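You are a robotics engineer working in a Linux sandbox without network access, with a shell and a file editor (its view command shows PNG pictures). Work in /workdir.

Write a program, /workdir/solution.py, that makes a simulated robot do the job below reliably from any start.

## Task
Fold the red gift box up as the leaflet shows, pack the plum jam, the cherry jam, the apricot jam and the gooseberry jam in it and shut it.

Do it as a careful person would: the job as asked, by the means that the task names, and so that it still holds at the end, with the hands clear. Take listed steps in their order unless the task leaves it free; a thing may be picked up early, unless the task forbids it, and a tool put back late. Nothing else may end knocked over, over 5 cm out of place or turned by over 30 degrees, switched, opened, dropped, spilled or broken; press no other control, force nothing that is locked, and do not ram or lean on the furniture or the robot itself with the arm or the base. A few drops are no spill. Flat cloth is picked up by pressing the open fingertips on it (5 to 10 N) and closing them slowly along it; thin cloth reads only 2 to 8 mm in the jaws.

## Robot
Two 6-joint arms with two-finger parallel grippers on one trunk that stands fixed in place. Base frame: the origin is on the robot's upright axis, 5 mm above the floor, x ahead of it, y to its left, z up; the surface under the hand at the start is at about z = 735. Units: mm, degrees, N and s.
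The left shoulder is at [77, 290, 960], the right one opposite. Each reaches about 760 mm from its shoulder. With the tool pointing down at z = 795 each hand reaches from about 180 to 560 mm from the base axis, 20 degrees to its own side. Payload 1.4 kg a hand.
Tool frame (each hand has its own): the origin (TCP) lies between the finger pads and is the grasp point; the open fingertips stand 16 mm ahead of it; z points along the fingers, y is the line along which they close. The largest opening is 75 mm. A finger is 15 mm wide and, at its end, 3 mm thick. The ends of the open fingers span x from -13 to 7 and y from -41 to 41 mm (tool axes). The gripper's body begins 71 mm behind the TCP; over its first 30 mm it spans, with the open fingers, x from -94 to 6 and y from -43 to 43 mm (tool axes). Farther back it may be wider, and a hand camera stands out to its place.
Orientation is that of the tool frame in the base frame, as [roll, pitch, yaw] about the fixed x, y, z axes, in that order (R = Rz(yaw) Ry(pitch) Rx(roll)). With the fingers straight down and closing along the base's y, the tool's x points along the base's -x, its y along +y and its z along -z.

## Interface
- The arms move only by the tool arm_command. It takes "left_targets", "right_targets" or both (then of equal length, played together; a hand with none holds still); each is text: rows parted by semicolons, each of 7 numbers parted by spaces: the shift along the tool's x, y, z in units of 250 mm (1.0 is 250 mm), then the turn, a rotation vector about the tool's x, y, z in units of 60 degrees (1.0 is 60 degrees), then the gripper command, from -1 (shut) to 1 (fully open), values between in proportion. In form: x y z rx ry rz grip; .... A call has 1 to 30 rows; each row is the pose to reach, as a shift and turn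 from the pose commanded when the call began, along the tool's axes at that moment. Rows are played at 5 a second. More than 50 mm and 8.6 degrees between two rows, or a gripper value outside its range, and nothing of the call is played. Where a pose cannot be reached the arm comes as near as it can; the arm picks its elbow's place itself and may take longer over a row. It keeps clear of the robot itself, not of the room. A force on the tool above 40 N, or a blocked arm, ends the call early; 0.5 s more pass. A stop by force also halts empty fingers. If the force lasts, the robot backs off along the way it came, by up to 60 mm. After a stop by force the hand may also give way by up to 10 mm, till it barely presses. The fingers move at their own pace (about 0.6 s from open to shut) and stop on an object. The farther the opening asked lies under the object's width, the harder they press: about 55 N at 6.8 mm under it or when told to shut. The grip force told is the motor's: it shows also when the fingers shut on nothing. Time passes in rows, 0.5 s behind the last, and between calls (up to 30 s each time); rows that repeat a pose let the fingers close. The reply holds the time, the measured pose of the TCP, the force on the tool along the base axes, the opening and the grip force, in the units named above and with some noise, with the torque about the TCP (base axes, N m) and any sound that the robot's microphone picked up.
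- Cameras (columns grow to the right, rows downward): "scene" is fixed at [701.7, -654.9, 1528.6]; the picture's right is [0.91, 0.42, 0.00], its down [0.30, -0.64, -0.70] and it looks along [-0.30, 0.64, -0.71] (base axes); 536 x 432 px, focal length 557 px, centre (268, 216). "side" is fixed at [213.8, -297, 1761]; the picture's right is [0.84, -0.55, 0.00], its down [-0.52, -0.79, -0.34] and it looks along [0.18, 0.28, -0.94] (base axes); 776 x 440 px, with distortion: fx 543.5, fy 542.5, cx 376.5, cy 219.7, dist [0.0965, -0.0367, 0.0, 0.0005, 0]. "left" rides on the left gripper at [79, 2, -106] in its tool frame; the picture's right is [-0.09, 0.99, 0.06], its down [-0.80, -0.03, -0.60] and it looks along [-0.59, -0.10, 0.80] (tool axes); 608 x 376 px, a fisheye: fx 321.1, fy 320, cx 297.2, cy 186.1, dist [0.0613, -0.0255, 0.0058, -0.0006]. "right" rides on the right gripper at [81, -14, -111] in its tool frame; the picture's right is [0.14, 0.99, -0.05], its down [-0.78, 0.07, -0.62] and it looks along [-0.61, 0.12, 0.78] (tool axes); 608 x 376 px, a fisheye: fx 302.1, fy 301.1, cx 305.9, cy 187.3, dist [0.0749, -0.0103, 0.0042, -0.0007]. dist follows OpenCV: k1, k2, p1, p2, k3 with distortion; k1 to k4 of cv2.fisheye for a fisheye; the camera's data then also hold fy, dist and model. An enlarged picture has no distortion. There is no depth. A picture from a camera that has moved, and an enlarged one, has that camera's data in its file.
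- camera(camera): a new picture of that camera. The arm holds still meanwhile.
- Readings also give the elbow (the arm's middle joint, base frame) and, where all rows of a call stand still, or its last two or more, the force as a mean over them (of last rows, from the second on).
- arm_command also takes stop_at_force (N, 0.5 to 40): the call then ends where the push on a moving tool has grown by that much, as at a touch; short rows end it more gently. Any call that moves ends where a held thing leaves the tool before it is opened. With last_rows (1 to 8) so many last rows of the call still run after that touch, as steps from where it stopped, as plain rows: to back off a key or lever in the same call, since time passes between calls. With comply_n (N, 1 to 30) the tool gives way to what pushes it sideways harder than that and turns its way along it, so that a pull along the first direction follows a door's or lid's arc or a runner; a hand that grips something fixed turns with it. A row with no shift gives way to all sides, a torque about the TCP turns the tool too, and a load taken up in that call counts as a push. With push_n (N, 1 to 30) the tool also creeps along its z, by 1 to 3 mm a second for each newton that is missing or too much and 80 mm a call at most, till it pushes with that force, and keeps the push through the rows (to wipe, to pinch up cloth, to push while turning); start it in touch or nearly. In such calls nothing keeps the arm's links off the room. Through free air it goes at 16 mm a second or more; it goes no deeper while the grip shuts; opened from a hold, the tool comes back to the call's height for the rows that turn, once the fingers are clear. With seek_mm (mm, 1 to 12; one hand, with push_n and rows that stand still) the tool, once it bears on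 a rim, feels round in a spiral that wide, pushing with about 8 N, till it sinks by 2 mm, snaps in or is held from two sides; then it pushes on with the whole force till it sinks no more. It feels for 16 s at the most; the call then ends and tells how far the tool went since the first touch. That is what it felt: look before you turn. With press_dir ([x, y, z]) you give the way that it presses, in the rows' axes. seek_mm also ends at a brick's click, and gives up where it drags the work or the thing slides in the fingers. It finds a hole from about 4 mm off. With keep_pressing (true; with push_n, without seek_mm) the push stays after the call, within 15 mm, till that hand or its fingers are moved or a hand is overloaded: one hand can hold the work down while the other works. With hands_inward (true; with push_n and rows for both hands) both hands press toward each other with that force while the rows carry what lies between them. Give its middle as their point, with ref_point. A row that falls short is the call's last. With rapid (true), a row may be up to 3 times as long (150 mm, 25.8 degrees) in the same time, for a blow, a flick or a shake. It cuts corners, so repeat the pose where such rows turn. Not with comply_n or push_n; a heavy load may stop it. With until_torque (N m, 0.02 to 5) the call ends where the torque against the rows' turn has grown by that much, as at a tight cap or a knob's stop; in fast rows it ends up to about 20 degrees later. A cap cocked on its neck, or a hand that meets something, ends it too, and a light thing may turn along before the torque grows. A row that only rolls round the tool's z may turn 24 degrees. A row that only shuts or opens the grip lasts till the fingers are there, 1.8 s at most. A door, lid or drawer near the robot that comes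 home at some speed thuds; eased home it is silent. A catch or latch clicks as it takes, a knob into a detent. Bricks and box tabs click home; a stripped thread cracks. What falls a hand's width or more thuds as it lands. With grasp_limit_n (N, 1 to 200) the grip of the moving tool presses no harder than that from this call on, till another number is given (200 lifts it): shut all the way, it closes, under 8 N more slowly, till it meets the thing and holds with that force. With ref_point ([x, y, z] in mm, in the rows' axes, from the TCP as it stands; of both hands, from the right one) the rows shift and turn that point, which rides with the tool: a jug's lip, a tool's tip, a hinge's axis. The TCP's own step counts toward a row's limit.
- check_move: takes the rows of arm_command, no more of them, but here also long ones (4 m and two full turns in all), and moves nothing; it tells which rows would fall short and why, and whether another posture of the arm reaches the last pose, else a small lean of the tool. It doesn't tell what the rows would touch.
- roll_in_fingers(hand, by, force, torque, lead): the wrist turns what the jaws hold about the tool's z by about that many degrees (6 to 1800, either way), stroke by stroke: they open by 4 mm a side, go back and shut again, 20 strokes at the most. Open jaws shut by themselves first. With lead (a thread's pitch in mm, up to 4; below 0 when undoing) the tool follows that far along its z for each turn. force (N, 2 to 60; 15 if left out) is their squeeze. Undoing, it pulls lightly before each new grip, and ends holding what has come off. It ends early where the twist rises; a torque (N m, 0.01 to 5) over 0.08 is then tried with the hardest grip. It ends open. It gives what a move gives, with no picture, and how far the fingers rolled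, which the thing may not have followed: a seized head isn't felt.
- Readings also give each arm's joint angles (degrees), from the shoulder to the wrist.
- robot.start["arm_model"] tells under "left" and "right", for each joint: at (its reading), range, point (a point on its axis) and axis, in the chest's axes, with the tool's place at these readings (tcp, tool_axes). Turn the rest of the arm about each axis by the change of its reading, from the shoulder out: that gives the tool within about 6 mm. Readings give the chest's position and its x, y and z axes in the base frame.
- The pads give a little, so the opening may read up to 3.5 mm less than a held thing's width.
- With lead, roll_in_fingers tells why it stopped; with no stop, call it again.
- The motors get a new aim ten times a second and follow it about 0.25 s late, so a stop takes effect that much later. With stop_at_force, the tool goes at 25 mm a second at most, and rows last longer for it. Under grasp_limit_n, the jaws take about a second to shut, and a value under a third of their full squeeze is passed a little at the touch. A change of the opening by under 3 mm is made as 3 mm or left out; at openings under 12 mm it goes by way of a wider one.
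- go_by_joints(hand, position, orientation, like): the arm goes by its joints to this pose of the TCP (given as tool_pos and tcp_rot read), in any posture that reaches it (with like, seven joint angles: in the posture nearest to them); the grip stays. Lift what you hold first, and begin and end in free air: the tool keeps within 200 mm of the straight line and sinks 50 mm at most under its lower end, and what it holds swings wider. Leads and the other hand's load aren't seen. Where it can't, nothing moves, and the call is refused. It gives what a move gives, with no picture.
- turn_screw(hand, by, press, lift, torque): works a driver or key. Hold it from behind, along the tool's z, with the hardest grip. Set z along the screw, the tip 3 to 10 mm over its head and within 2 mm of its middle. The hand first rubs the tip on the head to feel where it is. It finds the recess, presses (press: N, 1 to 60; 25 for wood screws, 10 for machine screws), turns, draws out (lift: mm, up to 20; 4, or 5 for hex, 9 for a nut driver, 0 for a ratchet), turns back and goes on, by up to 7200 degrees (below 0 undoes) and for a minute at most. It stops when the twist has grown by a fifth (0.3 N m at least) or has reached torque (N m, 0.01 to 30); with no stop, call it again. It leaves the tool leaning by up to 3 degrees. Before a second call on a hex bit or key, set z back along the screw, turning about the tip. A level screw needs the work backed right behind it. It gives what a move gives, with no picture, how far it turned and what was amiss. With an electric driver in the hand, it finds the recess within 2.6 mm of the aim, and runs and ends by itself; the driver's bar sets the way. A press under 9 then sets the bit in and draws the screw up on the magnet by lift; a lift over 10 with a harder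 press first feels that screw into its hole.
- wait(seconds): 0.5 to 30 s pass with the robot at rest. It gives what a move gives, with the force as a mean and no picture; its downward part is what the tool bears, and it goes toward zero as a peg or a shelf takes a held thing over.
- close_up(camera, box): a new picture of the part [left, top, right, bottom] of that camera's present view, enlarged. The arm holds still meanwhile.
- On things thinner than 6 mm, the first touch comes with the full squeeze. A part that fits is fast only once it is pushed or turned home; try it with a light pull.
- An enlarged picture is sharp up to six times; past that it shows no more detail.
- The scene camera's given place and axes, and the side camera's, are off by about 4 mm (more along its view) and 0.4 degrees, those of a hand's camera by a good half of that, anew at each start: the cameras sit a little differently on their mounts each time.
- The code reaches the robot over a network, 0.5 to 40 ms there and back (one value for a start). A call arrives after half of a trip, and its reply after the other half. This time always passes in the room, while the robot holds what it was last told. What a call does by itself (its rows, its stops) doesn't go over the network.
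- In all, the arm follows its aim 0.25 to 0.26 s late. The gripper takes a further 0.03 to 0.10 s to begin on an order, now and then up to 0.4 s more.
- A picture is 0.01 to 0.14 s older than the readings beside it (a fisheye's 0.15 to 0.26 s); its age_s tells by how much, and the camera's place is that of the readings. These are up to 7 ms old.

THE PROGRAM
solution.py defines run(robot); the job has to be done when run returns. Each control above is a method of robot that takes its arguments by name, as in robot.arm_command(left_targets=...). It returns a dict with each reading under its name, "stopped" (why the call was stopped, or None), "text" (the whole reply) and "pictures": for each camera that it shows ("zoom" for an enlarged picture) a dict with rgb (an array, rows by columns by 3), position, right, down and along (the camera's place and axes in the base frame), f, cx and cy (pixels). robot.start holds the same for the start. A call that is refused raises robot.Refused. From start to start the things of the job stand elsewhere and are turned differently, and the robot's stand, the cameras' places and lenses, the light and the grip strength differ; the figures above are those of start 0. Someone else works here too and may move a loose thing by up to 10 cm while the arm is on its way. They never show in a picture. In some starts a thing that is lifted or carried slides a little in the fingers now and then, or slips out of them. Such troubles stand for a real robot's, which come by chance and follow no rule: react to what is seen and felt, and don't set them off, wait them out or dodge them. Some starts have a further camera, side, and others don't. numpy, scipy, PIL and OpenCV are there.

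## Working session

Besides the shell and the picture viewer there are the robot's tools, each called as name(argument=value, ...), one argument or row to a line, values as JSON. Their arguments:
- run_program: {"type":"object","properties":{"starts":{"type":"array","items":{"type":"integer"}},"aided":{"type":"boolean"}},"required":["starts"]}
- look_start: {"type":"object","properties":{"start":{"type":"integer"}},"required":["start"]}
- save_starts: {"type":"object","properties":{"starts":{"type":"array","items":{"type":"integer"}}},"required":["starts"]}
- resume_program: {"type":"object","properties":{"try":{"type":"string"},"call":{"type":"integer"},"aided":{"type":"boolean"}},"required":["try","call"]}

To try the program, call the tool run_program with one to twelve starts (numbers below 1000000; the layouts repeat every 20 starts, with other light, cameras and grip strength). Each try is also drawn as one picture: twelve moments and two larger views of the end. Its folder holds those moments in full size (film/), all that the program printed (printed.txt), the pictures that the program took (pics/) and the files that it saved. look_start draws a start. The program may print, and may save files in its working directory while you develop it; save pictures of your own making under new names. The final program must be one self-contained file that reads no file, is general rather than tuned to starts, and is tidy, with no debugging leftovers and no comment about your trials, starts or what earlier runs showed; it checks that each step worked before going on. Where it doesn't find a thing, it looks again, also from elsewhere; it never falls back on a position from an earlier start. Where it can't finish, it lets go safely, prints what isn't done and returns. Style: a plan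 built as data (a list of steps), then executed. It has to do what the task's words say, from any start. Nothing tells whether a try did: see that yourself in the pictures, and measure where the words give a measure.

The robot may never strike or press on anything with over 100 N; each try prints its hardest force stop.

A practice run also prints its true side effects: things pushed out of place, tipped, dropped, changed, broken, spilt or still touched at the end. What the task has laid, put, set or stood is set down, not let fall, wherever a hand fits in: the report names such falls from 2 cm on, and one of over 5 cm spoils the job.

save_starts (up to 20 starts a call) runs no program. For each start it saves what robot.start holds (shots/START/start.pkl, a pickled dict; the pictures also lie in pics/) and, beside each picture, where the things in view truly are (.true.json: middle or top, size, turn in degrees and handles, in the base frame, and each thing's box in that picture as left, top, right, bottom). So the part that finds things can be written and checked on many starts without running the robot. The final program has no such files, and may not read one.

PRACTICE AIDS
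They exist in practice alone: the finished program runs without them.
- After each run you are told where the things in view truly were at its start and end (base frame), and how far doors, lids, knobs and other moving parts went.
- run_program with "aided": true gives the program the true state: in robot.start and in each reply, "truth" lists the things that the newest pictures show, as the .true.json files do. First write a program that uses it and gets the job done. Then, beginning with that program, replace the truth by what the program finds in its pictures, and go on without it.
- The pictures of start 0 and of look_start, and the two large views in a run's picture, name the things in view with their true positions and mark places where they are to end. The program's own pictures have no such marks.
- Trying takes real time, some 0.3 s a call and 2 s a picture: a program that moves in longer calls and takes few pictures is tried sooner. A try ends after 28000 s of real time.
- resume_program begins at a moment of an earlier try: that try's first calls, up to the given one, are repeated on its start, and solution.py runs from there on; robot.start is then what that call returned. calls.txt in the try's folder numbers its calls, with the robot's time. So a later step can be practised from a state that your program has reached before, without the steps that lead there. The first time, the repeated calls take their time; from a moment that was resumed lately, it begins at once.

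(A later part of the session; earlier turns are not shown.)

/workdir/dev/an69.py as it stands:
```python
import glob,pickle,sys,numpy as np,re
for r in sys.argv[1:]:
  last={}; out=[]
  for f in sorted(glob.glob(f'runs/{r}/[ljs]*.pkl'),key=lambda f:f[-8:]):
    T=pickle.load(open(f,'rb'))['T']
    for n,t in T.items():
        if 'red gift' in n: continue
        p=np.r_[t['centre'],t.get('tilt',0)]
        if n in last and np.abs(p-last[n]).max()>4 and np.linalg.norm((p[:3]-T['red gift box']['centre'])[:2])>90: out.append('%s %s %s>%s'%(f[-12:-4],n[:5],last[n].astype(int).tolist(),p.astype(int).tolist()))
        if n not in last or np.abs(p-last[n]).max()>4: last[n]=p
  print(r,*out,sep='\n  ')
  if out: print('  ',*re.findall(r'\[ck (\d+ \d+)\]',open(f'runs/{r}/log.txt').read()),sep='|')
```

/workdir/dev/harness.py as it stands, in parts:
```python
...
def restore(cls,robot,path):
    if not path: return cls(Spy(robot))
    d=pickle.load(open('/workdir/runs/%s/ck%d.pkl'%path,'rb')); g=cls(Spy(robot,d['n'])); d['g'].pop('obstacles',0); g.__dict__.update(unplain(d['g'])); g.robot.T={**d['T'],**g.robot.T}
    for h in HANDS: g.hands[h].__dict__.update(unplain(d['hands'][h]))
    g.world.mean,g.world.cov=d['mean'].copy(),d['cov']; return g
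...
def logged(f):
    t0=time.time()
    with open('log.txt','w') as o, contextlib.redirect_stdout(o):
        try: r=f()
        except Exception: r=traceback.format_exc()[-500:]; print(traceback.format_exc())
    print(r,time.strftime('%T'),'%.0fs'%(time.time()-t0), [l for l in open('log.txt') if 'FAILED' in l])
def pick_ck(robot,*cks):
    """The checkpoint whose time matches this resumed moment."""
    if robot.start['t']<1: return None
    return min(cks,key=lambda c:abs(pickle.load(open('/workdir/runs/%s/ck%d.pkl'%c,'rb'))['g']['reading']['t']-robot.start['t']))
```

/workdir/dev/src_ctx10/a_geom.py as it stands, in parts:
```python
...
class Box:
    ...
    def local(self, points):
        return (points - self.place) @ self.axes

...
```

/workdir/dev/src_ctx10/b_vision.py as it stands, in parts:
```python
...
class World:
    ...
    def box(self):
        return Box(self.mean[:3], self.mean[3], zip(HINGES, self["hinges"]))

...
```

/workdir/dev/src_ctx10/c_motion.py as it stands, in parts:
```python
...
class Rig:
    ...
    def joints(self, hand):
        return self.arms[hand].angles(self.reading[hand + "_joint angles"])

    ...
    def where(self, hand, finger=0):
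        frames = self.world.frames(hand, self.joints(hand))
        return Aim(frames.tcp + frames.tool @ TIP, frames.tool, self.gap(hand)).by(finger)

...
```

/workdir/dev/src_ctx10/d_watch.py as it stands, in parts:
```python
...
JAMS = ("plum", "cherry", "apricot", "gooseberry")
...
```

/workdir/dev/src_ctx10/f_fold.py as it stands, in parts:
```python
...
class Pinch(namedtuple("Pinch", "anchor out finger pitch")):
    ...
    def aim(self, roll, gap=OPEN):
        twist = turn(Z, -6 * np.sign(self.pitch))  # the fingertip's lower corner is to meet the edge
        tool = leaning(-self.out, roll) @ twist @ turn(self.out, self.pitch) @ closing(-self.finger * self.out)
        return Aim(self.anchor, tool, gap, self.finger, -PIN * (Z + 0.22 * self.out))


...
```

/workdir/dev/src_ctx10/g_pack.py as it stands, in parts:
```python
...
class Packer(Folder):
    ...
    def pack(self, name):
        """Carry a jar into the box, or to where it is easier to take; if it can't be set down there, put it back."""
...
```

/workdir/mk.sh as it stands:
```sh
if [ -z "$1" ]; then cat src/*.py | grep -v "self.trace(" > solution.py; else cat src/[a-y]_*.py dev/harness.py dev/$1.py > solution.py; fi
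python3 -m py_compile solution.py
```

```bash
cd /workdir && sed -n 110,150p runs/081_start517/log.txt | cut -c1-260; cat dev/env2.py; grep -n "TIP\b.*=\|^HEEL\|^OPEN" src/a_geom.py
```

```text
slide [361.  65.   0.]: |: box=360,56,-4 front=90 top=87 inner=93 back=42 l(1,77,26 g9)|: box=360,59,-2 l(0,76,27 g9)|: box=360,61,0 l(1,76,27 g9)|
look box=361,61,0 top=86 inner=94 lid=24 s 0.88 p0.2/-0.6 
: top=90 inner=90 r(-3,-173,175 g50)|:  r(-1,-173,175 g4)|: back=23 lid=31 flap=46 r(-2,-204,144 g4)|: back=20 lid=27 flap=99 r(-1,-210,128 g4)|
look box=361,62,0 front=89 top=89 back=38 lid=26 flap=56 s 0.86 p0.9/-0.5 
cpu 5 [ck 1010 15]

== 16 pack the plum jam
jars 5 g[1, 0, -2] a[-1, 0, 1] c[-1, -1, 1] p[0, 0, -1]
slide [337.  25. -12.]: |: box=355,50,-4 front=90 inner=92 RBE=99 l(-3,74,27 g9)|: box=346,38,-7 l(-1,74,27 g9)|: box=338,24,-11 top=88 l(-2,74,27 g9)|
look front=89 top=87 back=37 lid=25 s 0.91 p1.5/-0.6 
spot left [ 6.9 -0.3 -1.5] down: back=38 l(-39,-31,5 g39)|
look box=339,24,-11 back=37 s 0.90 p1.4/-0.6 
jars 6 p[1, 0, -1] a[1, -1, 0] g[1, -1, -1] c[2, -1, -1]
cpu 15 [ck 1092 16]

== 17 pack the cherry jam
spot right [ 4.1  1.9 -1.3]   ~ heard: thud
pack the cherry jam: the right arm stopped: stopped in row 16 (right hand): the held thing left the tool; the commanded pose is now the measured one

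look box=338,24,-12 RBE=94 s 0.90 p1.4/0.1 RBE+4 
jars 7 p[3, 0, 0] g[0, 0, -1] a[1, -1, 0] c[1, -3, 0]L
cpu 8 [ck 1139 17]

== 18 pack the apricot jam
spot right [ 3.7 -0.1  0.2] down:  r(-40,32,6 g39)|
look  s 0.89 p1.4/0.1 RBE+4 
jars 5 a[1, 1, -1] p[1, 1, 2] g[1, 0, -1] c[0, -3, 0]L
cpu 6 [ck 1183 18]

== 19 pack the gooseberry jam
spot right [ 4.6  1.6 -0.7] down:  r(30,25,6 g39)|
look  s 0.89 p1.4/0.1 RBE+4 
jars 4 a[1, 1, -1] g[1, 0, -2] p[0, -1, 0] c[1, -3, 2]L
cpu 5 [ck 1226 19]

== 20 shut the lid
slide [361.  65.  -6.]: |: box=344,30,-11 front=90 top=86 inner=94 l(0,77,28 g9)|: box=351,44,-8 l(1,77,28 g9)|: box=360,57,-7 l(1,77,28 g9)|
look top=85 back=38 s 0.91 p0.3/-0.3 RBE+4 
: top=90 inner=90 back=37 r(-2,-192,29 g75)|: back=60 lid=29 r(-2,-128,29 g75)|: back=86 lid=32 r(-1,-74,32 g75)|: back=91 lid=39 RBE=95 r(3,-71,41 g75)|: lid=54 flap=55 RBE=99 r(3,-71,42 g75)|: lid=56 r(2,-18,87 g75)|: front=89 top=89 lid=59 l(1,83,116 g58)|:
look box=359,52,-7 back=87 lid=92 flap=88 LW=98 s 0.84 p1.4/-0.4 flap+12 LBE+8 LW-18 RBE+8 
cpu 5 [ck 1290 20]
import sys,glob,pickle,time; sys.path.insert(0,'/workdir')
for f in sorted(glob.glob('/workdir/src/[a-y]_*.py')): exec(compile(open(f).read(),f,'exec'))
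np.set_printoptions(suppress=True,precision=1,linewidth=200)
from tr import truth
SAVED=list(range(20))+list(range(20,420,21))
def shot(s): return pickle.load(open(f'/workdir/shots/{s}/start.pkl','rb'))
exec(open('/workdir/dev/viz.py').read())

class Fake:
    def __init__(s,n=16): s.start=shot(n)
def offline(cls,n=16):
    g=cls(Fake(n)); g.world.mean[2]=736.
    for h in HANDS:
        q=g.solve(h,g.parked(h)); r=np.zeros(7); r[JOINTS]=q*g.arms[h].signs+[0,0,90,90,90,0]; g.reading[h+'_joint angles']=r
    return g
FLAT={n:0 for n in HINGES}
def why(g,h,aims,other=None):
    for a in aims:
      q0=g.solve(h,a)
      for q in([q0,q0+g.give(h,q0,a)] if a.force.any() else [q0]):
        r=arm_balls(g.arms[h].forward(q),a.gap); body=r[14:]; m=HANDS[h=='left']
        o=arm_balls(g.arms[m].forward(g.solve(m,other) if other else g.joints(m)),other.gap if other else 0)
        print(h[0],q.round(),'slack %d shelf %d mate %d table %d'%(g.arms[h].slack(q),gap_to_shelf(r),gap_between(r,o),np.min(body[:,2]-body[:,3])-736))

class DryRobot:
    """Plays calls on the kinematic model only."""
    class Refused(Exception): pass
    def __init__(s,n=16): s.start=shot(n); s.g=None
    def arm_command(s,**k):
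        h='left' if 'left_targets' in k else 'right'; r=np.array(k[h+'_targets'].split(';')[-1].split(),float); a=s.g.arms[h]; f=a.forward(s.g.hands[h].told)
        q=a.inverse(f.tcp+f.tool@r[:3]*250,f.tool@turn(r[3:6],60)); j=np.zeros(7); j[JOINTS]=q*a.signs+[0,0,90,90,90,0]
        return {'stopped':None,'text':'',h+'_joint angles':j,h+'_finger_gap':(r[6]+1)*37.5}
    def wait(s,**k): return {'stopped':None,'text':''}
    go_by_joints=wait
def dry(x,n=16):
    G=globals(); exec(open('/workdir/dev/harness.py').read(),G); exec(compile(open(f'/workdir/dev/{x}.py').read(),x,'exec'),G)
    rs=G['restore']; r=DryRobot(n)
    def restore2(*a): r.g=G['g']=rs(*a); return r.g
    G['restore']=restore2; G['checkpoint']=lambda *a:None
    G['run'](r)

def load(f,cls=None):
    """A dumped look: the rig with its estimate, the prepared views and the record."""
    d=pickle.load(open(f,'rb')); s=int(re.search(r'start(\d+)',f)[1]); g=(cls or Packer)(Fake(s%20)); w=g.world; w.mean,w.cov=d['mean'].copy(),d['cov'].copy()
    if 'bias' not in d:
        d0=pickle.load(open(sorted(glob.glob(f.rsplit('/',1)[0]+'/look*.pkl'))[0],'rb')); b=d0['T']['red gift box']
        d['bias']=d0['before'][0][:4]-np.r_[b['centre'],wrap(b['yaw']-180)]; w.mean[[0,1,3]]+=d['bias'][[0,1,3]]
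    vs=[View(*v) for v in d['views']]
    for v in vs: w.prepare(v,w.box.cloud())
    return g,vs,d

def planner(f):
    """An offline rig in the state of a dumped look."""
    d=pickle.load(open(f,'rb')); s=int(re.search(r'start(\d+)',f)[1]); g=offline(Packer,s%20); g.world.mean=d.get('got',d['mean']).copy(); g.things,g.cargo,g.jars,g.jar_size=d['things'],d['cargo'],d['jars'],d['jar_size']
    g.table_edge=pickle.load(open(glob.glob(f.rsplit('/',1)[0]+'/ck*.pkl')[0],'rb'))['g']['table_edge']; return g
def looks(r): return sorted(glob.glob(f'/workdir/runs/{r}/look*.pkl'))
135:TIP = np.array([0, 0, 16.0])
136:HEEL = np.array([-87.0, 0, -71])  # the far edge of the gripper's body
137:OPEN = 75.0
```

```bash
cd /workdir && blk(){ awk "/^== $2 /,/^cpu/" runs/$1/log.txt | cut -c1-${3:-700}; }; blk 081_start516 15 300; blk 081_start516 16 400; python3 dev/an69.py 081_start516 | cut -c1-300
```

```text
== 15 fold the flap in
: front=90 top=88 back=39 r(27,-187,164 g50)|:  r(28,-187,163 g4)|: back=29 lid=25 flap=47 r(28,-204,144 g4)|: inner=92 back=22 lid=27 flap=98 r(28,-211,129 g4)|
look box=365,17,-4 front=89 top=87 back=41 lid=24 flap=54 s 0.88 p2.0/0.1 
cpu 3 [ck 878 15]
== 16 pack the plum jam
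jars 7 p[0, 1, -2] a[1, 0, -2] c[0, -1, -2] g[0, -2, -2]
spot right [ 2.6 -1.6 -1.6] down: box=365,18,-4 r(253,-180,41 g38)|pack the plum jam: the right arm stopped: stopped in row 2 (right hand): the force on the tool passed its limit at 60 N (the readings are from after the stop); the commanded pose is now the measured one

look  s 0.87 p1.7/0.1 
jars 7 c[0, 0, -2] a[1, -1, -1] p[1, -1, -2] g[2, 0, -2]
spot right [ 2.4 -2.1 -1.8] down: box=364,17,-4 RBE=98 r(-33,-28,5 g40)|
look  s 0.88 p1.6/0.0 
jars 6 p[-2, 2, -1] c[-1, 0, -2] a[2, -2, -3] g[0, -1, -2]
cpu 21 [ck 1002 16]
081_start516
  look1033 cherr [645, -9, 763, 0]>[501, -130, 756, 0]
  |46 0|80 1|208 2|307 3|341 4|371 5|405 6|435 7|502 8|582 9|608 10|634 11|700 12|759 13|848 14|878 15|1002 16|1096 17|1139 18|1180 19|1222 20
```

```bash
cd /workdir && cat > dev/x20.py <<'E'
def run(robot):
    g=restore(J,robot,pick_ck(robot,('081_start517',1092),('081_start516',878)))
    k=17 if g.robot.n==1092 else 16
    name=JAMS[k-16]
    call=g.call
    def c(control,**a):
        r=call(control,**a)
        if control=='arm_command':
            h='left' if 'left_targets' in a else 'right'; w=g.where(h); T=g.robot.T[name+' jam']
            print(g.robot.n,h[0],'rows',a[h+'_targets'].count(';')+1,'tcp',g.world.box.local(w.tcp),'aim',g.world.box.local(g.hands[h].aim.tcp),'tilt %d'%np.degrees(np.arccos(-w.tool[2,2])),'jar-in-tool',(np.array(T['centre'])+g.bias[:3]-w.tcp)@w.tool,'t',T['tilt'],'gap',r[h+'_finger_gap'],'F',r[h+'_finger_force'],np.array(r[h+'_wrist_force']),'q2 %d'%g.joints(h)[2],r['stopped'] or '')
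        return r
    g.call=c
    def f():
        try: g.pack(name)
        except Trouble as t: print(t, repr(t.__context__))
    logged(f)
E
sh mk.sh x20
```

```text
(no output)
```

resume_program(
  try="081_start517",
  call=1092,
  aided=true,
)

```text
start 517: the program ran to its end; ended at 1955 s after 8 calls; force stops 0; side effects: taster cherry was dropped, not set down; cherry jam was let fall 11 cm into its place; picture: runs/082_start517/film.png
truly, at the start (base frame, mm): red gift box middle [267.0, -5.0, 747.0], turned 175.0 degrees; plum jam middle [469.0, -108.0, 775.0], turned -30.0 degrees; red gift box inside top [267.0, -7.0, 749.0], turned 175.0 degrees; cherry jam middle [484.0, -193.0, 775.0], turned 9.0 degrees; apricot jam middle [485.0, -245.0, 775.0], turned 151.0 degrees; gooseberry jam middle [509.0, -343.0, 775.0], turned -170.0 degrees; red gift box lid flap middle [243.0, -296.0, 747.0], turned to 0.0 degrees (shut 90.0, open 0.0); red gift box left lid wing middle [356.0, -216.0, 747.0], turned to 0.0 degrees (shut 90.0, open 0.0); red gift box front wall middle [275.0, 97.0, 747.0], turned to -0.0 degrees (shut 90.0, open 0.0); red gift box back wall middle [258.0, -107.0, 747.0], turned to -0.0 degrees (shut 90.0, open 0.0); red gift box right side middle [150.0, 4.0, 747.0], turned to 0.0 degrees (shut 90.0, open 0.0); red gift box left side middle [383.0, -15.0, 747.0], turned to 0.0 degrees (shut 90.0, open 0.0); red gift box lid middle [250.0, -204.0, 747.0], turned to 0.0 degrees (shut 90.0, open 0.0); red gift box wall top middle [278.0, 125.0, 747.0], turned to -0.0 degrees (shut 90.0, open 0.0); red gift box right front ear middle [159.0, 106.0, 747.0], turned to -0.0 degrees (shut 90.0, open 0.0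); red gift box left front ear middle [392.0, 87.0, 747.0], turned to -0.0 degrees (shut 90.0, open 0.0)
truly, at the end (base frame, mm): red gift box middle [339.0, 24.0, 747.0], turned 169.0 degrees; plum jam middle [293.0, 13.0, 770.0], turned -114.0 degrees; red gift box inside top [339.0, 22.0, 749.0], turned 169.0 degrees; cherry jam middle [377.0, -1.0, 770.0], turned 93.0 degrees; apricot jam middle [489.0, -244.0, 775.0], turned 149.0 degrees; gooseberry jam middle [510.0, -343.0, 775.0], turned -172.0 degrees; red gift box left back ear middle [388.0, -56.0, 773.0], turned to 99.5 degrees (shut 90.0, open 0.0); red gift box left side middle [429.0, 6.0, 773.0], turned to 89.3 degrees (shut 90.0, open 0.0); red gift box back wall middle [320.0, -71.0, 763.0], turned to 37.3 degrees (shut 90.0, open 0.0); red gift box left lid wing middle [395.0, -125.0, 853.0], turned to 98.7 degrees (shut 90.0, open 0.0); red gift box lid middle [309.0, -124.0, 841.0], turned to 25.0 degrees (shut 90.0, open 0.0); red gift box wall top middle [353.0, 96.0, 798.0], turned to 87.1 degrees (shut 90.0, open 0.0); red gift box right back ear middle [263.0, -31.0, 773.0], turned to 99.4 degrees (shut 90.0, open 0.0); red gift box inner wall middle [353.0, 92.0, 773.0], turned to 92.1 degrees (shut 90.0, open 0.0); red gift box left front ear middle [415.0, 83.0, 773.0], turned to 89.6 degrees (shut 90.0, open 0.0); red gift box front wall middle [354.0, 99.0, 773.0], turned to 89.4 degrees (shut 90.0, open 0.0)
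truly, parts that move: red gift box lid flap turns from 90 (shut) to 0 (open) degrees: 0 at the start, -6 to 99.2 on the way, 55.5 at the end; red gift box left lid wing turns from 90 (shut) to 0 (open) degrees: 0 at the start, 0 to 172 on the way, 98.7 at the end; red gift box front wall turns from 90 (shut) to 0 (open) degrees: -0 at the start, -1.3 to 92.2 on the way, 89.4 at the end; red gift box back wall turns from 90 (shut) to 0 (open) degrees: -0 at the start, -0.2 to 48.5 on the way, 37.3 at the end; red gift box right side turns from 90 (shut) to 0 (open) degrees: 0 at the start, 0 to 142.9 on the way, 89.3 at the end; red gift box left side turns from 90 (shut) to 0 (open) degrees: 0 at the start, 0 to 141.1 on the way, 89.3 at the end; red gift box lid turns from 90 (shut) to 0 (open) degrees: 0 at the start, -1.3 to 50.4 on the way, 25 at the end; red gift box wall top turns from 90 (shut) to 0 (open) degrees: -0 at the start, -0.1 to 90.9 on the way, 87.1 at the end
None 00:35:18 11s []
```

resume_program(
  try="081_start516",
  call=878,
  aided=true,
)

```text
start 516: the program ran to its end; ended at 1724 s after 45 calls; force stops 0; side effects: none; picture: runs/083_start516/film.png
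truly, at the start (base frame, mm): red gift box middle [386.0, -31.0, 736.0], turned 179.0 degrees; plum jam middle [597.0, -182.0, 763.0], turned 37.0 degrees; red gift box inside top [386.0, -33.0, 738.0], turned 179.0 degrees; cherry jam middle [645.0, -9.0, 763.0], turned -122.0 degrees; apricot jam middle [617.0, -100.0, 763.0], turned 0.0 degrees; gooseberry jam middle [566.0, -290.0, 763.0], turned -155.0 degrees; red gift box lid middle [381.0, -230.0, 736.0], turned to 0.0 degrees (shut 90.0, open 0.0); red gift box right lid wing middle [275.0, -231.0, 736.0], turned to 0.0 degrees (shut 90.0, open 0.0); red gift box lid flap middle [379.0, -323.0, 736.0], turned to 0.0 degrees (shut 90.0, open 0.0); red gift box back wall middle [384.0, -133.0, 736.0], turned to -0.0 degrees (shut 90.0, open 0.0); red gift box left lid wing middle [488.0, -236.0, 736.0], turned to 0.0 degrees (shut 90.0, open 0.0); red gift box right back ear middle [267.0, -130.0, 736.0], turned to 0.0 degrees (shut 90.0, open 0.0); red gift box left back ear middle [501.0, -136.0, 736.0], turned to 0.0 degrees (shut 90.0, open 0.0); red gift box right side middle [269.0, -28.0, 736.0], turned to 0.0 degrees (shut 90.0, open 0.0); red gift box left side middle [504.0, -34.0, 736.0], turned to 0.0 degrees (shut 90.0, open 0.0); jam board middle [613.0, -151.0, 739.0], turned -106.0 degrees
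truly, at the end (base frame, mm): red gift box middle [365.0, 18.0, 736.0], turned 176.0 degrees; plum jam middle [599.0, -184.0, 763.0], turned 44.0 degrees; red gift box inside top [364.0, 16.0, 738.0], turned 176.0 degrees; cherry jam middle [646.0, -9.0, 763.0], turned -122.0 degrees; apricot jam middle [618.0, -100.0, 763.0], turned 0.0 degrees; gooseberry jam middle [566.0, -290.0, 763.0], turned -155.0 degrees; jam board middle [613.0, -151.0, 739.0], turned -106.0 degrees; red gift box left lid wing middle [438.0, -118.0, 846.0], turned to 99.3 degrees (shut 90.0, open 0.0); red gift box left back ear middle [423.0, -56.0, 762.0], turned to 99.0 degrees (shut 90.0, open 0.0); red gift box left side middle [456.0, 11.0, 762.0], turned to 89.2 degrees (shut 90.0, open 0.0); red gift box lid middle [354.0, -128.0, 835.0], turned to 24.0 degrees (shut 90.0, open 0.0); gift box leaflet middle [832.0, -72.0, 868.0], turned -96.0 degrees; red gift box lid flap middle [352.0, -148.0, 918.0], turned to 54.2 degrees (shut 90.0, open 0.0); red gift box back wall middle [357.0, -78.0, 753.0], turned to 40.8 degrees (shut 90.0, open 0.0); red gift box left front ear middle [433.0, 86.0, 762.0], turned to 89.6 degrees (shut 90.0, open 0.0); red gift box right lid wing middle [271.0, -105.0, 846.0], turned to 99.8 degrees (shut 90.0, open 0.0)
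truly, parts that move: red gift box lid turns from 90 (shut) to 0 (open) degrees: 0 at the start, -0.2 to 47.7 on the way, 24 at the end; red gift box right lid wing turns from 90 (shut) to 0 (open) degrees: 0 at the start, 0 to 172 on the way, 99.8 at the end; red gift box lid flap turns from 90 (shut) to 0 (open) degrees: 0 at the start, 0 to 97.5 on the way, 54.2 at the end; red gift box back wall turns from 90 (shut) to 0 (open) degrees: -0 at the start, -2.6 to 47.2 on the way, 40.8 at the end; red gift box left lid wing turns from 90 (shut) to 0 (open) degrees: 0 at the start, 0 to 172 on the way, 99.3 at the end; red gift box right back ear turns from 90 (shut) to 0 (open) degrees: 0 at the start, -10.4 to 172 on the way, 99.3 at the end; red gift box left back ear turns from 90 (shut) to 0 (open) degrees: 0 at the start, -8 to 172 on the way, 99 at the end; red gift box right side turns from 90 (shut) to 0 (open) degrees: 0 at the start, 0 to 139.6 on the way, 89.7 at the end
None 00:54:11 56s []
```

```bash
cd /workdir && cat runs/082_start517/log.txt | cut -c1-250; grep -v " l rows" runs/083_start516/log.txt | tail -22 | cut -c1-250
```

```text
1093 r rows 12 tcp [ 191.8 -177.5   99.4] aim [ 193.6 -181.   101.6] tilt 14 jar-in-tool [20.6 -2.2 68.5] t 0 gap 75.0 F 0.0 [-7.5 -1.4 -0.9] q2 -10 
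spot right [ 4.4  2.  -1.3] 1096 r rows 10 tcp [ 193.7 -175.7   25.3] aim [ 195.9 -177.9   26.6] tilt 14 jar-in-tool [ 4.3 -1.4 -3.9] t 0 gap 75.0 F 0.0 [0.4 0.1 1.7] q2 -4 
1097 r rows 3 tcp [ 196.7 -179.4   26.9] aim [ 195.9 -177.9   26.6] tilt 14 jar-in-tool [ 3.4  3.1 -2. ] t 0 gap 75.0 F 0.1 [ 5.7  1.2 -1.2] q2 -4 
1098 r rows 5 tcp [ 196.6 -179.1   26.9] aim [ 195.9 -177.9   26.6] tilt 15 jar-in-tool [ 2.8  2.2 -1.9] t 0 gap 38.7 F 51.9 [5.2 1.7 0.5] q2 -4 
1099 r rows 6 tcp [ 194.2 -180.4   98.3] aim [ 195.9 -177.9  101.6] tilt 14 jar-in-tool [ 2.   2.3 -1.2] t 0 gap 38.7 F 52.7 [-0.4  0.3 -3.1] q2 -10 
1100 r rows 16 tcp [ 34.2 -33.4  93.3] aim [ 33.  -29.   98.1] tilt 14 jar-in-tool [ 14.9 -20.7  68.4] t 0 gap 0.0 F 33.7 [-0.1  0.   0.6] q2 -6 stopped in row 16 (right hand): the held thing left the tool; the commanded pose is now the measured one
the right arm stopped: stopped in row 16 (right hand): the held thing left the tool; the commanded pose is now the measured one None
903 r rows 3 tcp [ 250.4 -180.5   25.8] aim [ 250.6 -181.4   26. ] tilt 25 jar-in-tool [ 1.3 -0.3 -1.9] t 0 gap 74.7 F 0.2 [ 4.4 -0.1  2.7] q2 -23 
904 r rows 5 tcp [ 249.7 -180.4   25.3] aim [ 250.6 -181.4   26. ] tilt 25 jar-in-tool [ 0.6 -0.6 -2.1] t 0 gap 40.4 F 60.3 [ 1.2 -0.6  1.6] q2 -23 
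905 r rows 6 tcp [ 245.  -183.2   93.4] aim [ 250.6 -181.4  101. ] tilt 23 jar-in-tool [17.3  1.1 34.4] t 1 gap 39.0 F 60.1 [-1.4 -0.1 -4. ] q2 -29 
906 r rows 17 tcp [-36.7 -35.4  91.4] aim [-31.  -29.   97.4] tilt 22 jar-in-tool [14.8 -1.3 32.2] t 0 gap 39.0 F 60.5 [-2.  -4.3 -1. ] q2 23 
907 r rows 4 tcp [-34.  -32.   59.2] aim [-31.  -29.   62.4] tilt 24 jar-in-tool [14.9 -0.8 32. ] t 1 gap 39.0 F 60.2 [0.3 0.1 1.5] q2 26 
908 r rows 3 tcp [-31.2 -31.6  60.6] aim [-31.  -29.   62.4] tilt 24 jar-in-tool [16.   0.3 33. ] t 2 gap 39.0 F 59.7 [ 0.6 -0.4 -3. ] q2 26 
909 r rows 3 tcp [-32.1 -30.4  60.7] aim [-31.  -29.   62.4] tilt 24 jar-in-tool [15.2 -0.4 32.3] t 2 gap 39.0 F 60.0 [ 1.  -0.3 -3.5] q2 26 
910 r rows 3 tcp [-31.5 -30.3  60.8] aim [-31.  -29.   62.4] tilt 24 jar-in-tool [15.7 -0.1 32.2] t 2 gap 39.0 F 60.1 [ 0.5 -0.8 -3. ] q2 26 
911 r rows 3 tcp [-31.5 -30.3  60.8] aim [-31.  -29.   62.4] tilt 24 jar-in-tool [15.7 -0.1 32.2] t 2 gap 39.0 F 60.5 [ 0.1  0.  -3.4] q2 26 
912 r rows 6 tcp [-31.1 -28.3  56.1] aim [-31.  -29.   37.4] tilt 25 jar-in-tool [14.3 -1.6 30. ] t 1 gap 39.2 F 59.9 [-2.8 -1.6 16.1] q2 27 
913 r rows 5 tcp [-32.3 -31.9  93.5] aim [-31.  -29.   97.4] tilt 24 jar-in-tool [16.1 -0.3 32.8] t 1 gap 39.2 F 59.7 [ 0.  -0.2 -3.3] q2 24 
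914 r rows 17 tcp [ 246.6 -186.8   93.1] aim [ 250.6 -181.4  101. ] tilt 23 jar-in-tool [17.4 -1.  32.9] t 2 gap 39.2 F 60.1 [-9.  -2.1 -1.7] q2 -30 
915 r rows 4 tcp [ 249.2 -185.2   64.3] aim [ 250.6 -181.4   66. ] tilt 24 jar-in-tool [17.4 -1.4 32. ] t 1 gap 39.2 F 59.4 [0.3 0.  1.8] q2 -26 
916 r rows 3 tcp [ 249.6 -185.2   65. ] aim [ 250.6 -181.4   66. ] tilt 24 jar-in-tool [18.7 -1.1 33.3] t 1 gap 39.2 F 60.1 [ 8.1  1.3 -0.6] q2 -25 
917 r rows 3 tcp [ 249.1 -184.2   63.4] aim [ 250.6 -181.4   66. ] tilt 24 jar-in-tool [16.6 -0.7 32.5] t 1 gap 39.2 F 60.1 [-10.   -2.6   0.3] q2 -25 
918 r rows 3 tcp [ 246.4 -183.    63.6] aim [ 250.6 -181.4   66. ] tilt 24 jar-in-tool [16.8 -1.  32.6] t 1 gap 39.2 F 60.0 [-8.  -1.4 -0.2] q2 -25 
919 r rows 3 tcp [ 249.9 -183.2   65.7] aim [ 250.6 -181.4   66. ] tilt 24 jar-in-tool [18.  -0.4 33.2] t 1 gap 39.2 F 60.1 [-4.6 -0.8 -1.3] q2 -26 
920 r rows 6 tcp [ 251.3 -182.1   61.2] aim [ 250.6 -181.4   41. ] tilt 25 jar-in-tool [16.3 -0.5 30.1] t 1 gap 39.2 F 59.7 [ 0.4  0.3 12.2] q2 -25 
921 r rows 6 tcp [ 251.7 -182.2   59.9] aim [ 250.6 -181.4   26. ] tilt 25 jar-in-tool [16.3 -0.1 28.7] t 0 gap 39.2 F 60.6 [-0.9  0.  18. ] q2 -24 
down: box=365,18,-4 front=89 top=87 inner=92 back=41 lid=24 flap=54 LS=89 LFE=90 LBE=99 LW=99 RS=90 RFE=90 RBE=99 RW=100 r(255,-180,44 g39)|922 r rows 3 tcp [ 246.8 -182.7   24.7] aim [ 250.6 -181.4   26. ] tilt 24 jar-in-tool [-4.2 -1.6 -0.6] t 0 ga
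923 r rows 7 tcp [ 249.9 -183.    97.1] aim [ 250.6 -181.4  101. ] tilt 24 jar-in-tool [28.6 -0.3 64. ] t 0 gap 75.0 F 0.1 [ 1.5  0.  -2.6] q2 -30 
something is in the jar's way None
```

```bash
cd /workdir && cat src/e_work.py; cat runs/07[7-9]_*/log.txt runs/08[01]_*/log.txt | grep "^jars" | wc -l;  grep -H "^jars.*[L!]" runs/07[7-9]_*/log.txt runs/08[01]_*/log.txt | cut -c1-120
```

```text
# ---------------------------------------------------------------- finding room

WORK = np.array([361, -15, -6.0])  # the pose of the box at which both arms have the most room
LEEWAY = np.array([15, 45, 7.0])
AMPLE = 6.0

# `hand` goes through `aims` and leaves through `back`, while the other hand, if any, rests at `hold`.
Way = namedtuple("Way", "hand aims back hold style", defaults=((), None, None))


def pins(box, hand, spots, press, gap=0):
    """Aims that press the fingertips on flat card; a shut hand may lean over its side."""
    home = Y if hand == "left" else -Y
    spins = (0,) if gap else (90, -90, 45, -45, 0)
    for (u, v), lean, yaw, spin in itertools.product(spots, (25, 10), (0, 30, -30, 60, -60), spins):
        back = turn(Z, yaw) @ box.axes @ home
        tool = leaning(back, lean) @ turn(Z, spin) @ closing(np.cross(Z, back))
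        yield Aim(box.at(u, v, HALF_CARD + 1), tool, gap, 0, -press * Z)


def dragging(hand, grip, steps):
    aims = [grip.carried(steps[0], step) for step in steps]
    pulls = [end.but(force=grip.force + 0.4 * norm(grip.force) * unit(end.point - start.point))
             for start, end in zip(aims, aims[1:])]
    return Way(hand, [grip, *pulls], [pulls[-1].shifted(60 * Z)], style=steps[-1].pose)


class Worker(Watcher):
    """The robot, finding room to work on the box and holding it still."""

    holding = None

    def room_alone(self, hand, aims, spare=PANELS):
        return self.room(hand, aims, self.parked(other(hand)), spare)

    def choose(self, ways, holds=None, spare=(), ample=AMPLE):
        """The first way with ample room, or else the roomiest, and its room.

        The arm keeps off the panels to `spare`; `holds` gives the other hand's choices.
        """
        most, best, rests = 0, None, {}
        for way in ways:
            aims, mate = [*way.aims, *way.back], other(way.hand)
            alone = self.room_alone(way.hand, aims[::-1], spare)
            if alone <= most:
                continue
            if holds and mate not in rests:
                rests[mate] = [(self.room_alone(mate, [hold.but(point=hold.point + 5 * Z), hold.shifted(60 * Z)]), hold)
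                               for hold in holds(self.world.box, mate)]
            for room, hold in rests.get(mate, [(alone, None)]):
                if hold and room > most:
                    room = min(room, alone, self.room(way.hand, aims[::-1], hold))
                if room > most:
                    most, best = room, way._replace(hold=hold)
                if most > ample:
                    return most, best
        return most, best

    def clearance(self, box):
        """How far the box stays from the other things and from tipping off the table."""
        return min(cdist(box.cloud(), self.obstacles(())).min(initial=99) - 14, box.place[0] - self.table_edge - 70)

    def poses(self):
        """Where the box stands or can be slid to, the best first, and the room to ask for there."""
        box = self.world.box
        grid = WORK + list(itertools.product(range(-56, 33, 8), range(-80, 161, 40), range(-12, 13, 6)))
        now = min(0, self.clearance(box))
        rated = [(norm((box.pose - WORK) / LEEWAY) - 2 - now / 10, box.pose, 0)]
        rated += [(norm((pose - WORK) / LEEWAY) - min(0, clear) / 3, pose, AMPLE)
                  for pose in grid if (clear := self.clearance(box.moved(pose))) > -7]
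        for _, pose, wanted in sorted(rated, key=first):
            if all(self.clearance(box.moved(step)) > now - 7 for step in np.linspace(pose, box.pose, 5)):
                yield pose, wanted

    def arrange(self, plan):
        """Get the way from `plan(box)`, after sliding the box to where there is room for it."""
        if self.lost:
            self.look(*HINGES)
        for _ in range(8):
            found = []
            for pose, wanted in self.poses():
                with self.world.supposing(pose) as box:
                    room, way = plan(box)
                if room > 0 == wanted:
                    return way
                found.append((room, pose))
                if room > wanted:
                    break
            room, pose = max(found, key=first)
            if room <= 0:
                raise NoRoom("the arms have no room for it")
            self.slide(pose)
            self.look()
        raise Trouble("the box doesn't slide where it should")

    def sliding_ways(self, box, pose):
        """Two fingertips drag flat card; a locked front wall is gripped."""
        steps = [box.moved(step) for step in np.linspace(box.pose, pose, 4)]
        for hand in HANDS:
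            grips = [Aim(box.at(u, 73, 28), leaning(-box.axes[:, 0], tilt) @ closing(box.axes[:, 1]))
                     for tilt in (10, 0, 20) for u in (0, 30)]
            for grip in grips if box.locked else pins(box, hand, [(0, -30), (0, 20), (0, -180)], 14, 70):
                if self.room_alone(hand, [grip.but(gap=max(grip.gap, 40))]) > 0:
                    yield dragging(hand, grip, steps)

    def swivelling_way(self, box, pose):
        """One hand pins the floor; the other draws one flat end round by its far edge."""
        swing = np.clip(pose[2] - box.yaw, -25, 25)
        steps = [box.moved(box.pose + step * Z) for step in np.linspace(0, swing + 6 * np.sign(swing), 6)]
        if (box.locked or abs(swing) < (3 if norm((pose - box.pose)[:2]) < 20 else 12)
                or min(map(self.clearance, steps[:-1])) < min(0, self.clearance(box)) - 7):
            return None
        hand, spot = ("left", (100, 165)) if swing > 0 else ("right", (142, -215))
        if swing > 0 and box.angles["front"] > 10:
            return None
        grips = (grip.but(point=grip.point - 3 * Z) for grip in pins(box, hand, [spot], 7))
        return self.choose((dragging(hand, grip, steps) for grip in grips),
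                           lambda box, hand: pins(box, hand, [(0, 0)], 9), PANELS)[1]

    def slide(self, pose):
        """Turn the box toward a pose, or slide it as far there as one hand can."""
        box = self.world.box
        ways = (self.choose(self.sliding_ways(box, box.pose + share * (pose - box.pose)))[1] for share in (1, 0.6, 0.3))
        way = self.swivelling_way(box, pose) or next(filter(None, ways), None)
        if not way:
            raise NoRoom("no hand can slide the box")
        if way.hold:
            self.pin(other(way.hand), way.hold)
        wide = 40 if box.locked else way.aims[0].gap
        self.trace(f"slide {pose}")
        self.pin(way.hand, way.aims[0].but(gap=wide))
        self.move(way.hand, way.aims[0], rest=3)
        self.follow(way.hand, way.aims[1:], stride=10)
        self.move(way.hand, way.aims[-1].but(gap=wide, force=way.aims[0].force), rest=2)
        self.world.mean[[0, 1, 3]] = way.style
        self.let_go()

    def pin(self, hand, aim):
        self.holding = hand
        self.travel(hand, aim.shifted(70 * Z), grasp_limit_n=200)
        self.move(hand, aim.shifted(6 * Z), rest=0)
        self.move(hand, aim.shifted(NONE), aim, stride=4, rest=0)

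    def let_go(self):
        """Draw the hands off the card and park them; one that holds the box down goes last."""
        for hand in sorted(HANDS, key=lambda hand: hand == self.holding):
            state = self.hands[hand]
            if not state.known:
                self.regain(hand)
                with suppress(Trouble):
                    self.move(hand, state.aim.but(gap=min(state.aim.gap + 25, OPEN)), rest=2, grasp_limit_n=200)
            aim = state.aim.shifted(3 * Z)
            if state.aim.force.any() or self.air(hand, [self.solve(hand, aim)], aim.gap) < 0:
                exits = [[aim.backed(back), aim.backed(back).shifted((70 - back / 2) * Z)] for back in (50, 25, 0)]
                with suppress(Trouble):
                    self.move(hand, aim, *max(exits, key=lambda aims: min(self.room(hand, aims), 0)), rest=0)
            self.park(hand)

    def begin(self, ways, holds=None, spare=()):
        """Choose among `ways(box)`, hold the box down and go to the first aim."""
        way = self.arrange(lambda box: self.choose(ways(box), holds, spare))
        if way.hold:
            self.pin(other(way.hand), way.hold)
        self.travel(way.hand, way.aims[0], grasp_limit_n=200)
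        return way

    def follow(self, hand, aims, stride=8):
        for aim in aims:
            self.move(hand, aim, stride=stride, rest=0)
            self.trace("", hand)

    def stroke(self, ways, holds, dwell, stride=8):
        """Bend the card, let the crease settle for `dwell` seconds, and ease it back."""
        way = self.begin(ways, holds)
        self.follow(way.hand, way.aims[1:], stride)
        self.wait(dwell)
        self.move(way.hand, *way.back, stride=10)


169
runs/077_start34/log.txt:jars 5 c[0, -1, -2] a[0, -1, -2] p[-1, -1, -2] g[0, -1, -1]L
runs/077_start34/log.txt:jars 5 c[0, -1, -2] a[0, -2, -2] p[-1, -1, -1] g[0, 0, -1]L
runs/077_start34/log.txt:jars 5 c[0, -1, -2] a[0, -1, -1] p[-1, -1, -2] g[-1, 0, -1]L
runs/077_start34/log.txt:jars 5 c[0, -1, -2] a[0, -1, -2] p[-1, 0, -2] g[-1, -1, -1]L
runs/077_start34/log.txt:jars 5 c[0, -1, -2] a[0, -1, -1] p[0, 0, -1] g[-1, -1, -1]L
runs/077_start34/log.txt:jars 5 c[0, -1, -2] a[0, -1, -2] p[-1, -1, -2] g[-1, 0, -1]L
runs/077_start34/log.txt:jars 5 c[0, -1, -1] a[0, -1, -2] p[-1, -1, -1] g[-1, 0, -2]L
runs/077_start34/log.txt:jars 5 c[0, 0, -2] a[0, -1, -1] p[-1, -1, -2] g[-1, 0, -1]L
runs/077_start34/log.txt:jars 5 c[0, -2, -1] a[0, -1, -2] p[-1, -1, -1] g[-1, 0, -1]L
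runs/080_start34/log.txt:jars 6 c[1, 0, -1] p[0, 0, 0] a[1, 0, -1] g[0, 0, -1]L
runs/080_start34/log.txt:jars 6 c[0, -1, 1] p[0, 0, 0] a[0, -1, -2] g[0, -1, -1]L
runs/080_start34/log.txt:jars 6 a[0, -1, 0] p[-1, 0, -1] c[0, -1, 0] g[1, -2, -2]L
runs/080_start34/log.txt:jars 6 a[0, -1, 0] p[0, -1, 0] c[-1, -1, 0] g[0, -1, -1]L
runs/080_start34/log.txt:jars 6 a[-1, -1, 0] c[-1, -1, 0] p[0, -1, 0] g[-1, -1, -1]L
runs/080_start34/log.txt:jars 6 a[0, -1, 0] p[0, 0, -1] c[0, -1, 0] g[-1, 0, -1]L
runs/080_start34/log.txt:jars 6 a[1, 0, 0] c[-1, 0, 0] p[1, -1, 0] g[1, -1, 1]L
runs/081_start517/log.txt:jars 7 p[3, 0, 0] g[0, 0, -1] a[1, -1, 0] c[1, -3, 0]L
runs/081_start517/log.txt:jars 5 a[1, 1, -1] p[1, 1, 2] g[1, 0, -1] c[0, -3, 0]L
runs/081_start517/log.txt:jars 4 a[1, 1, -1] g[1, 0, -2] p[0, -1, 0] c[1, -3, 2]L
```

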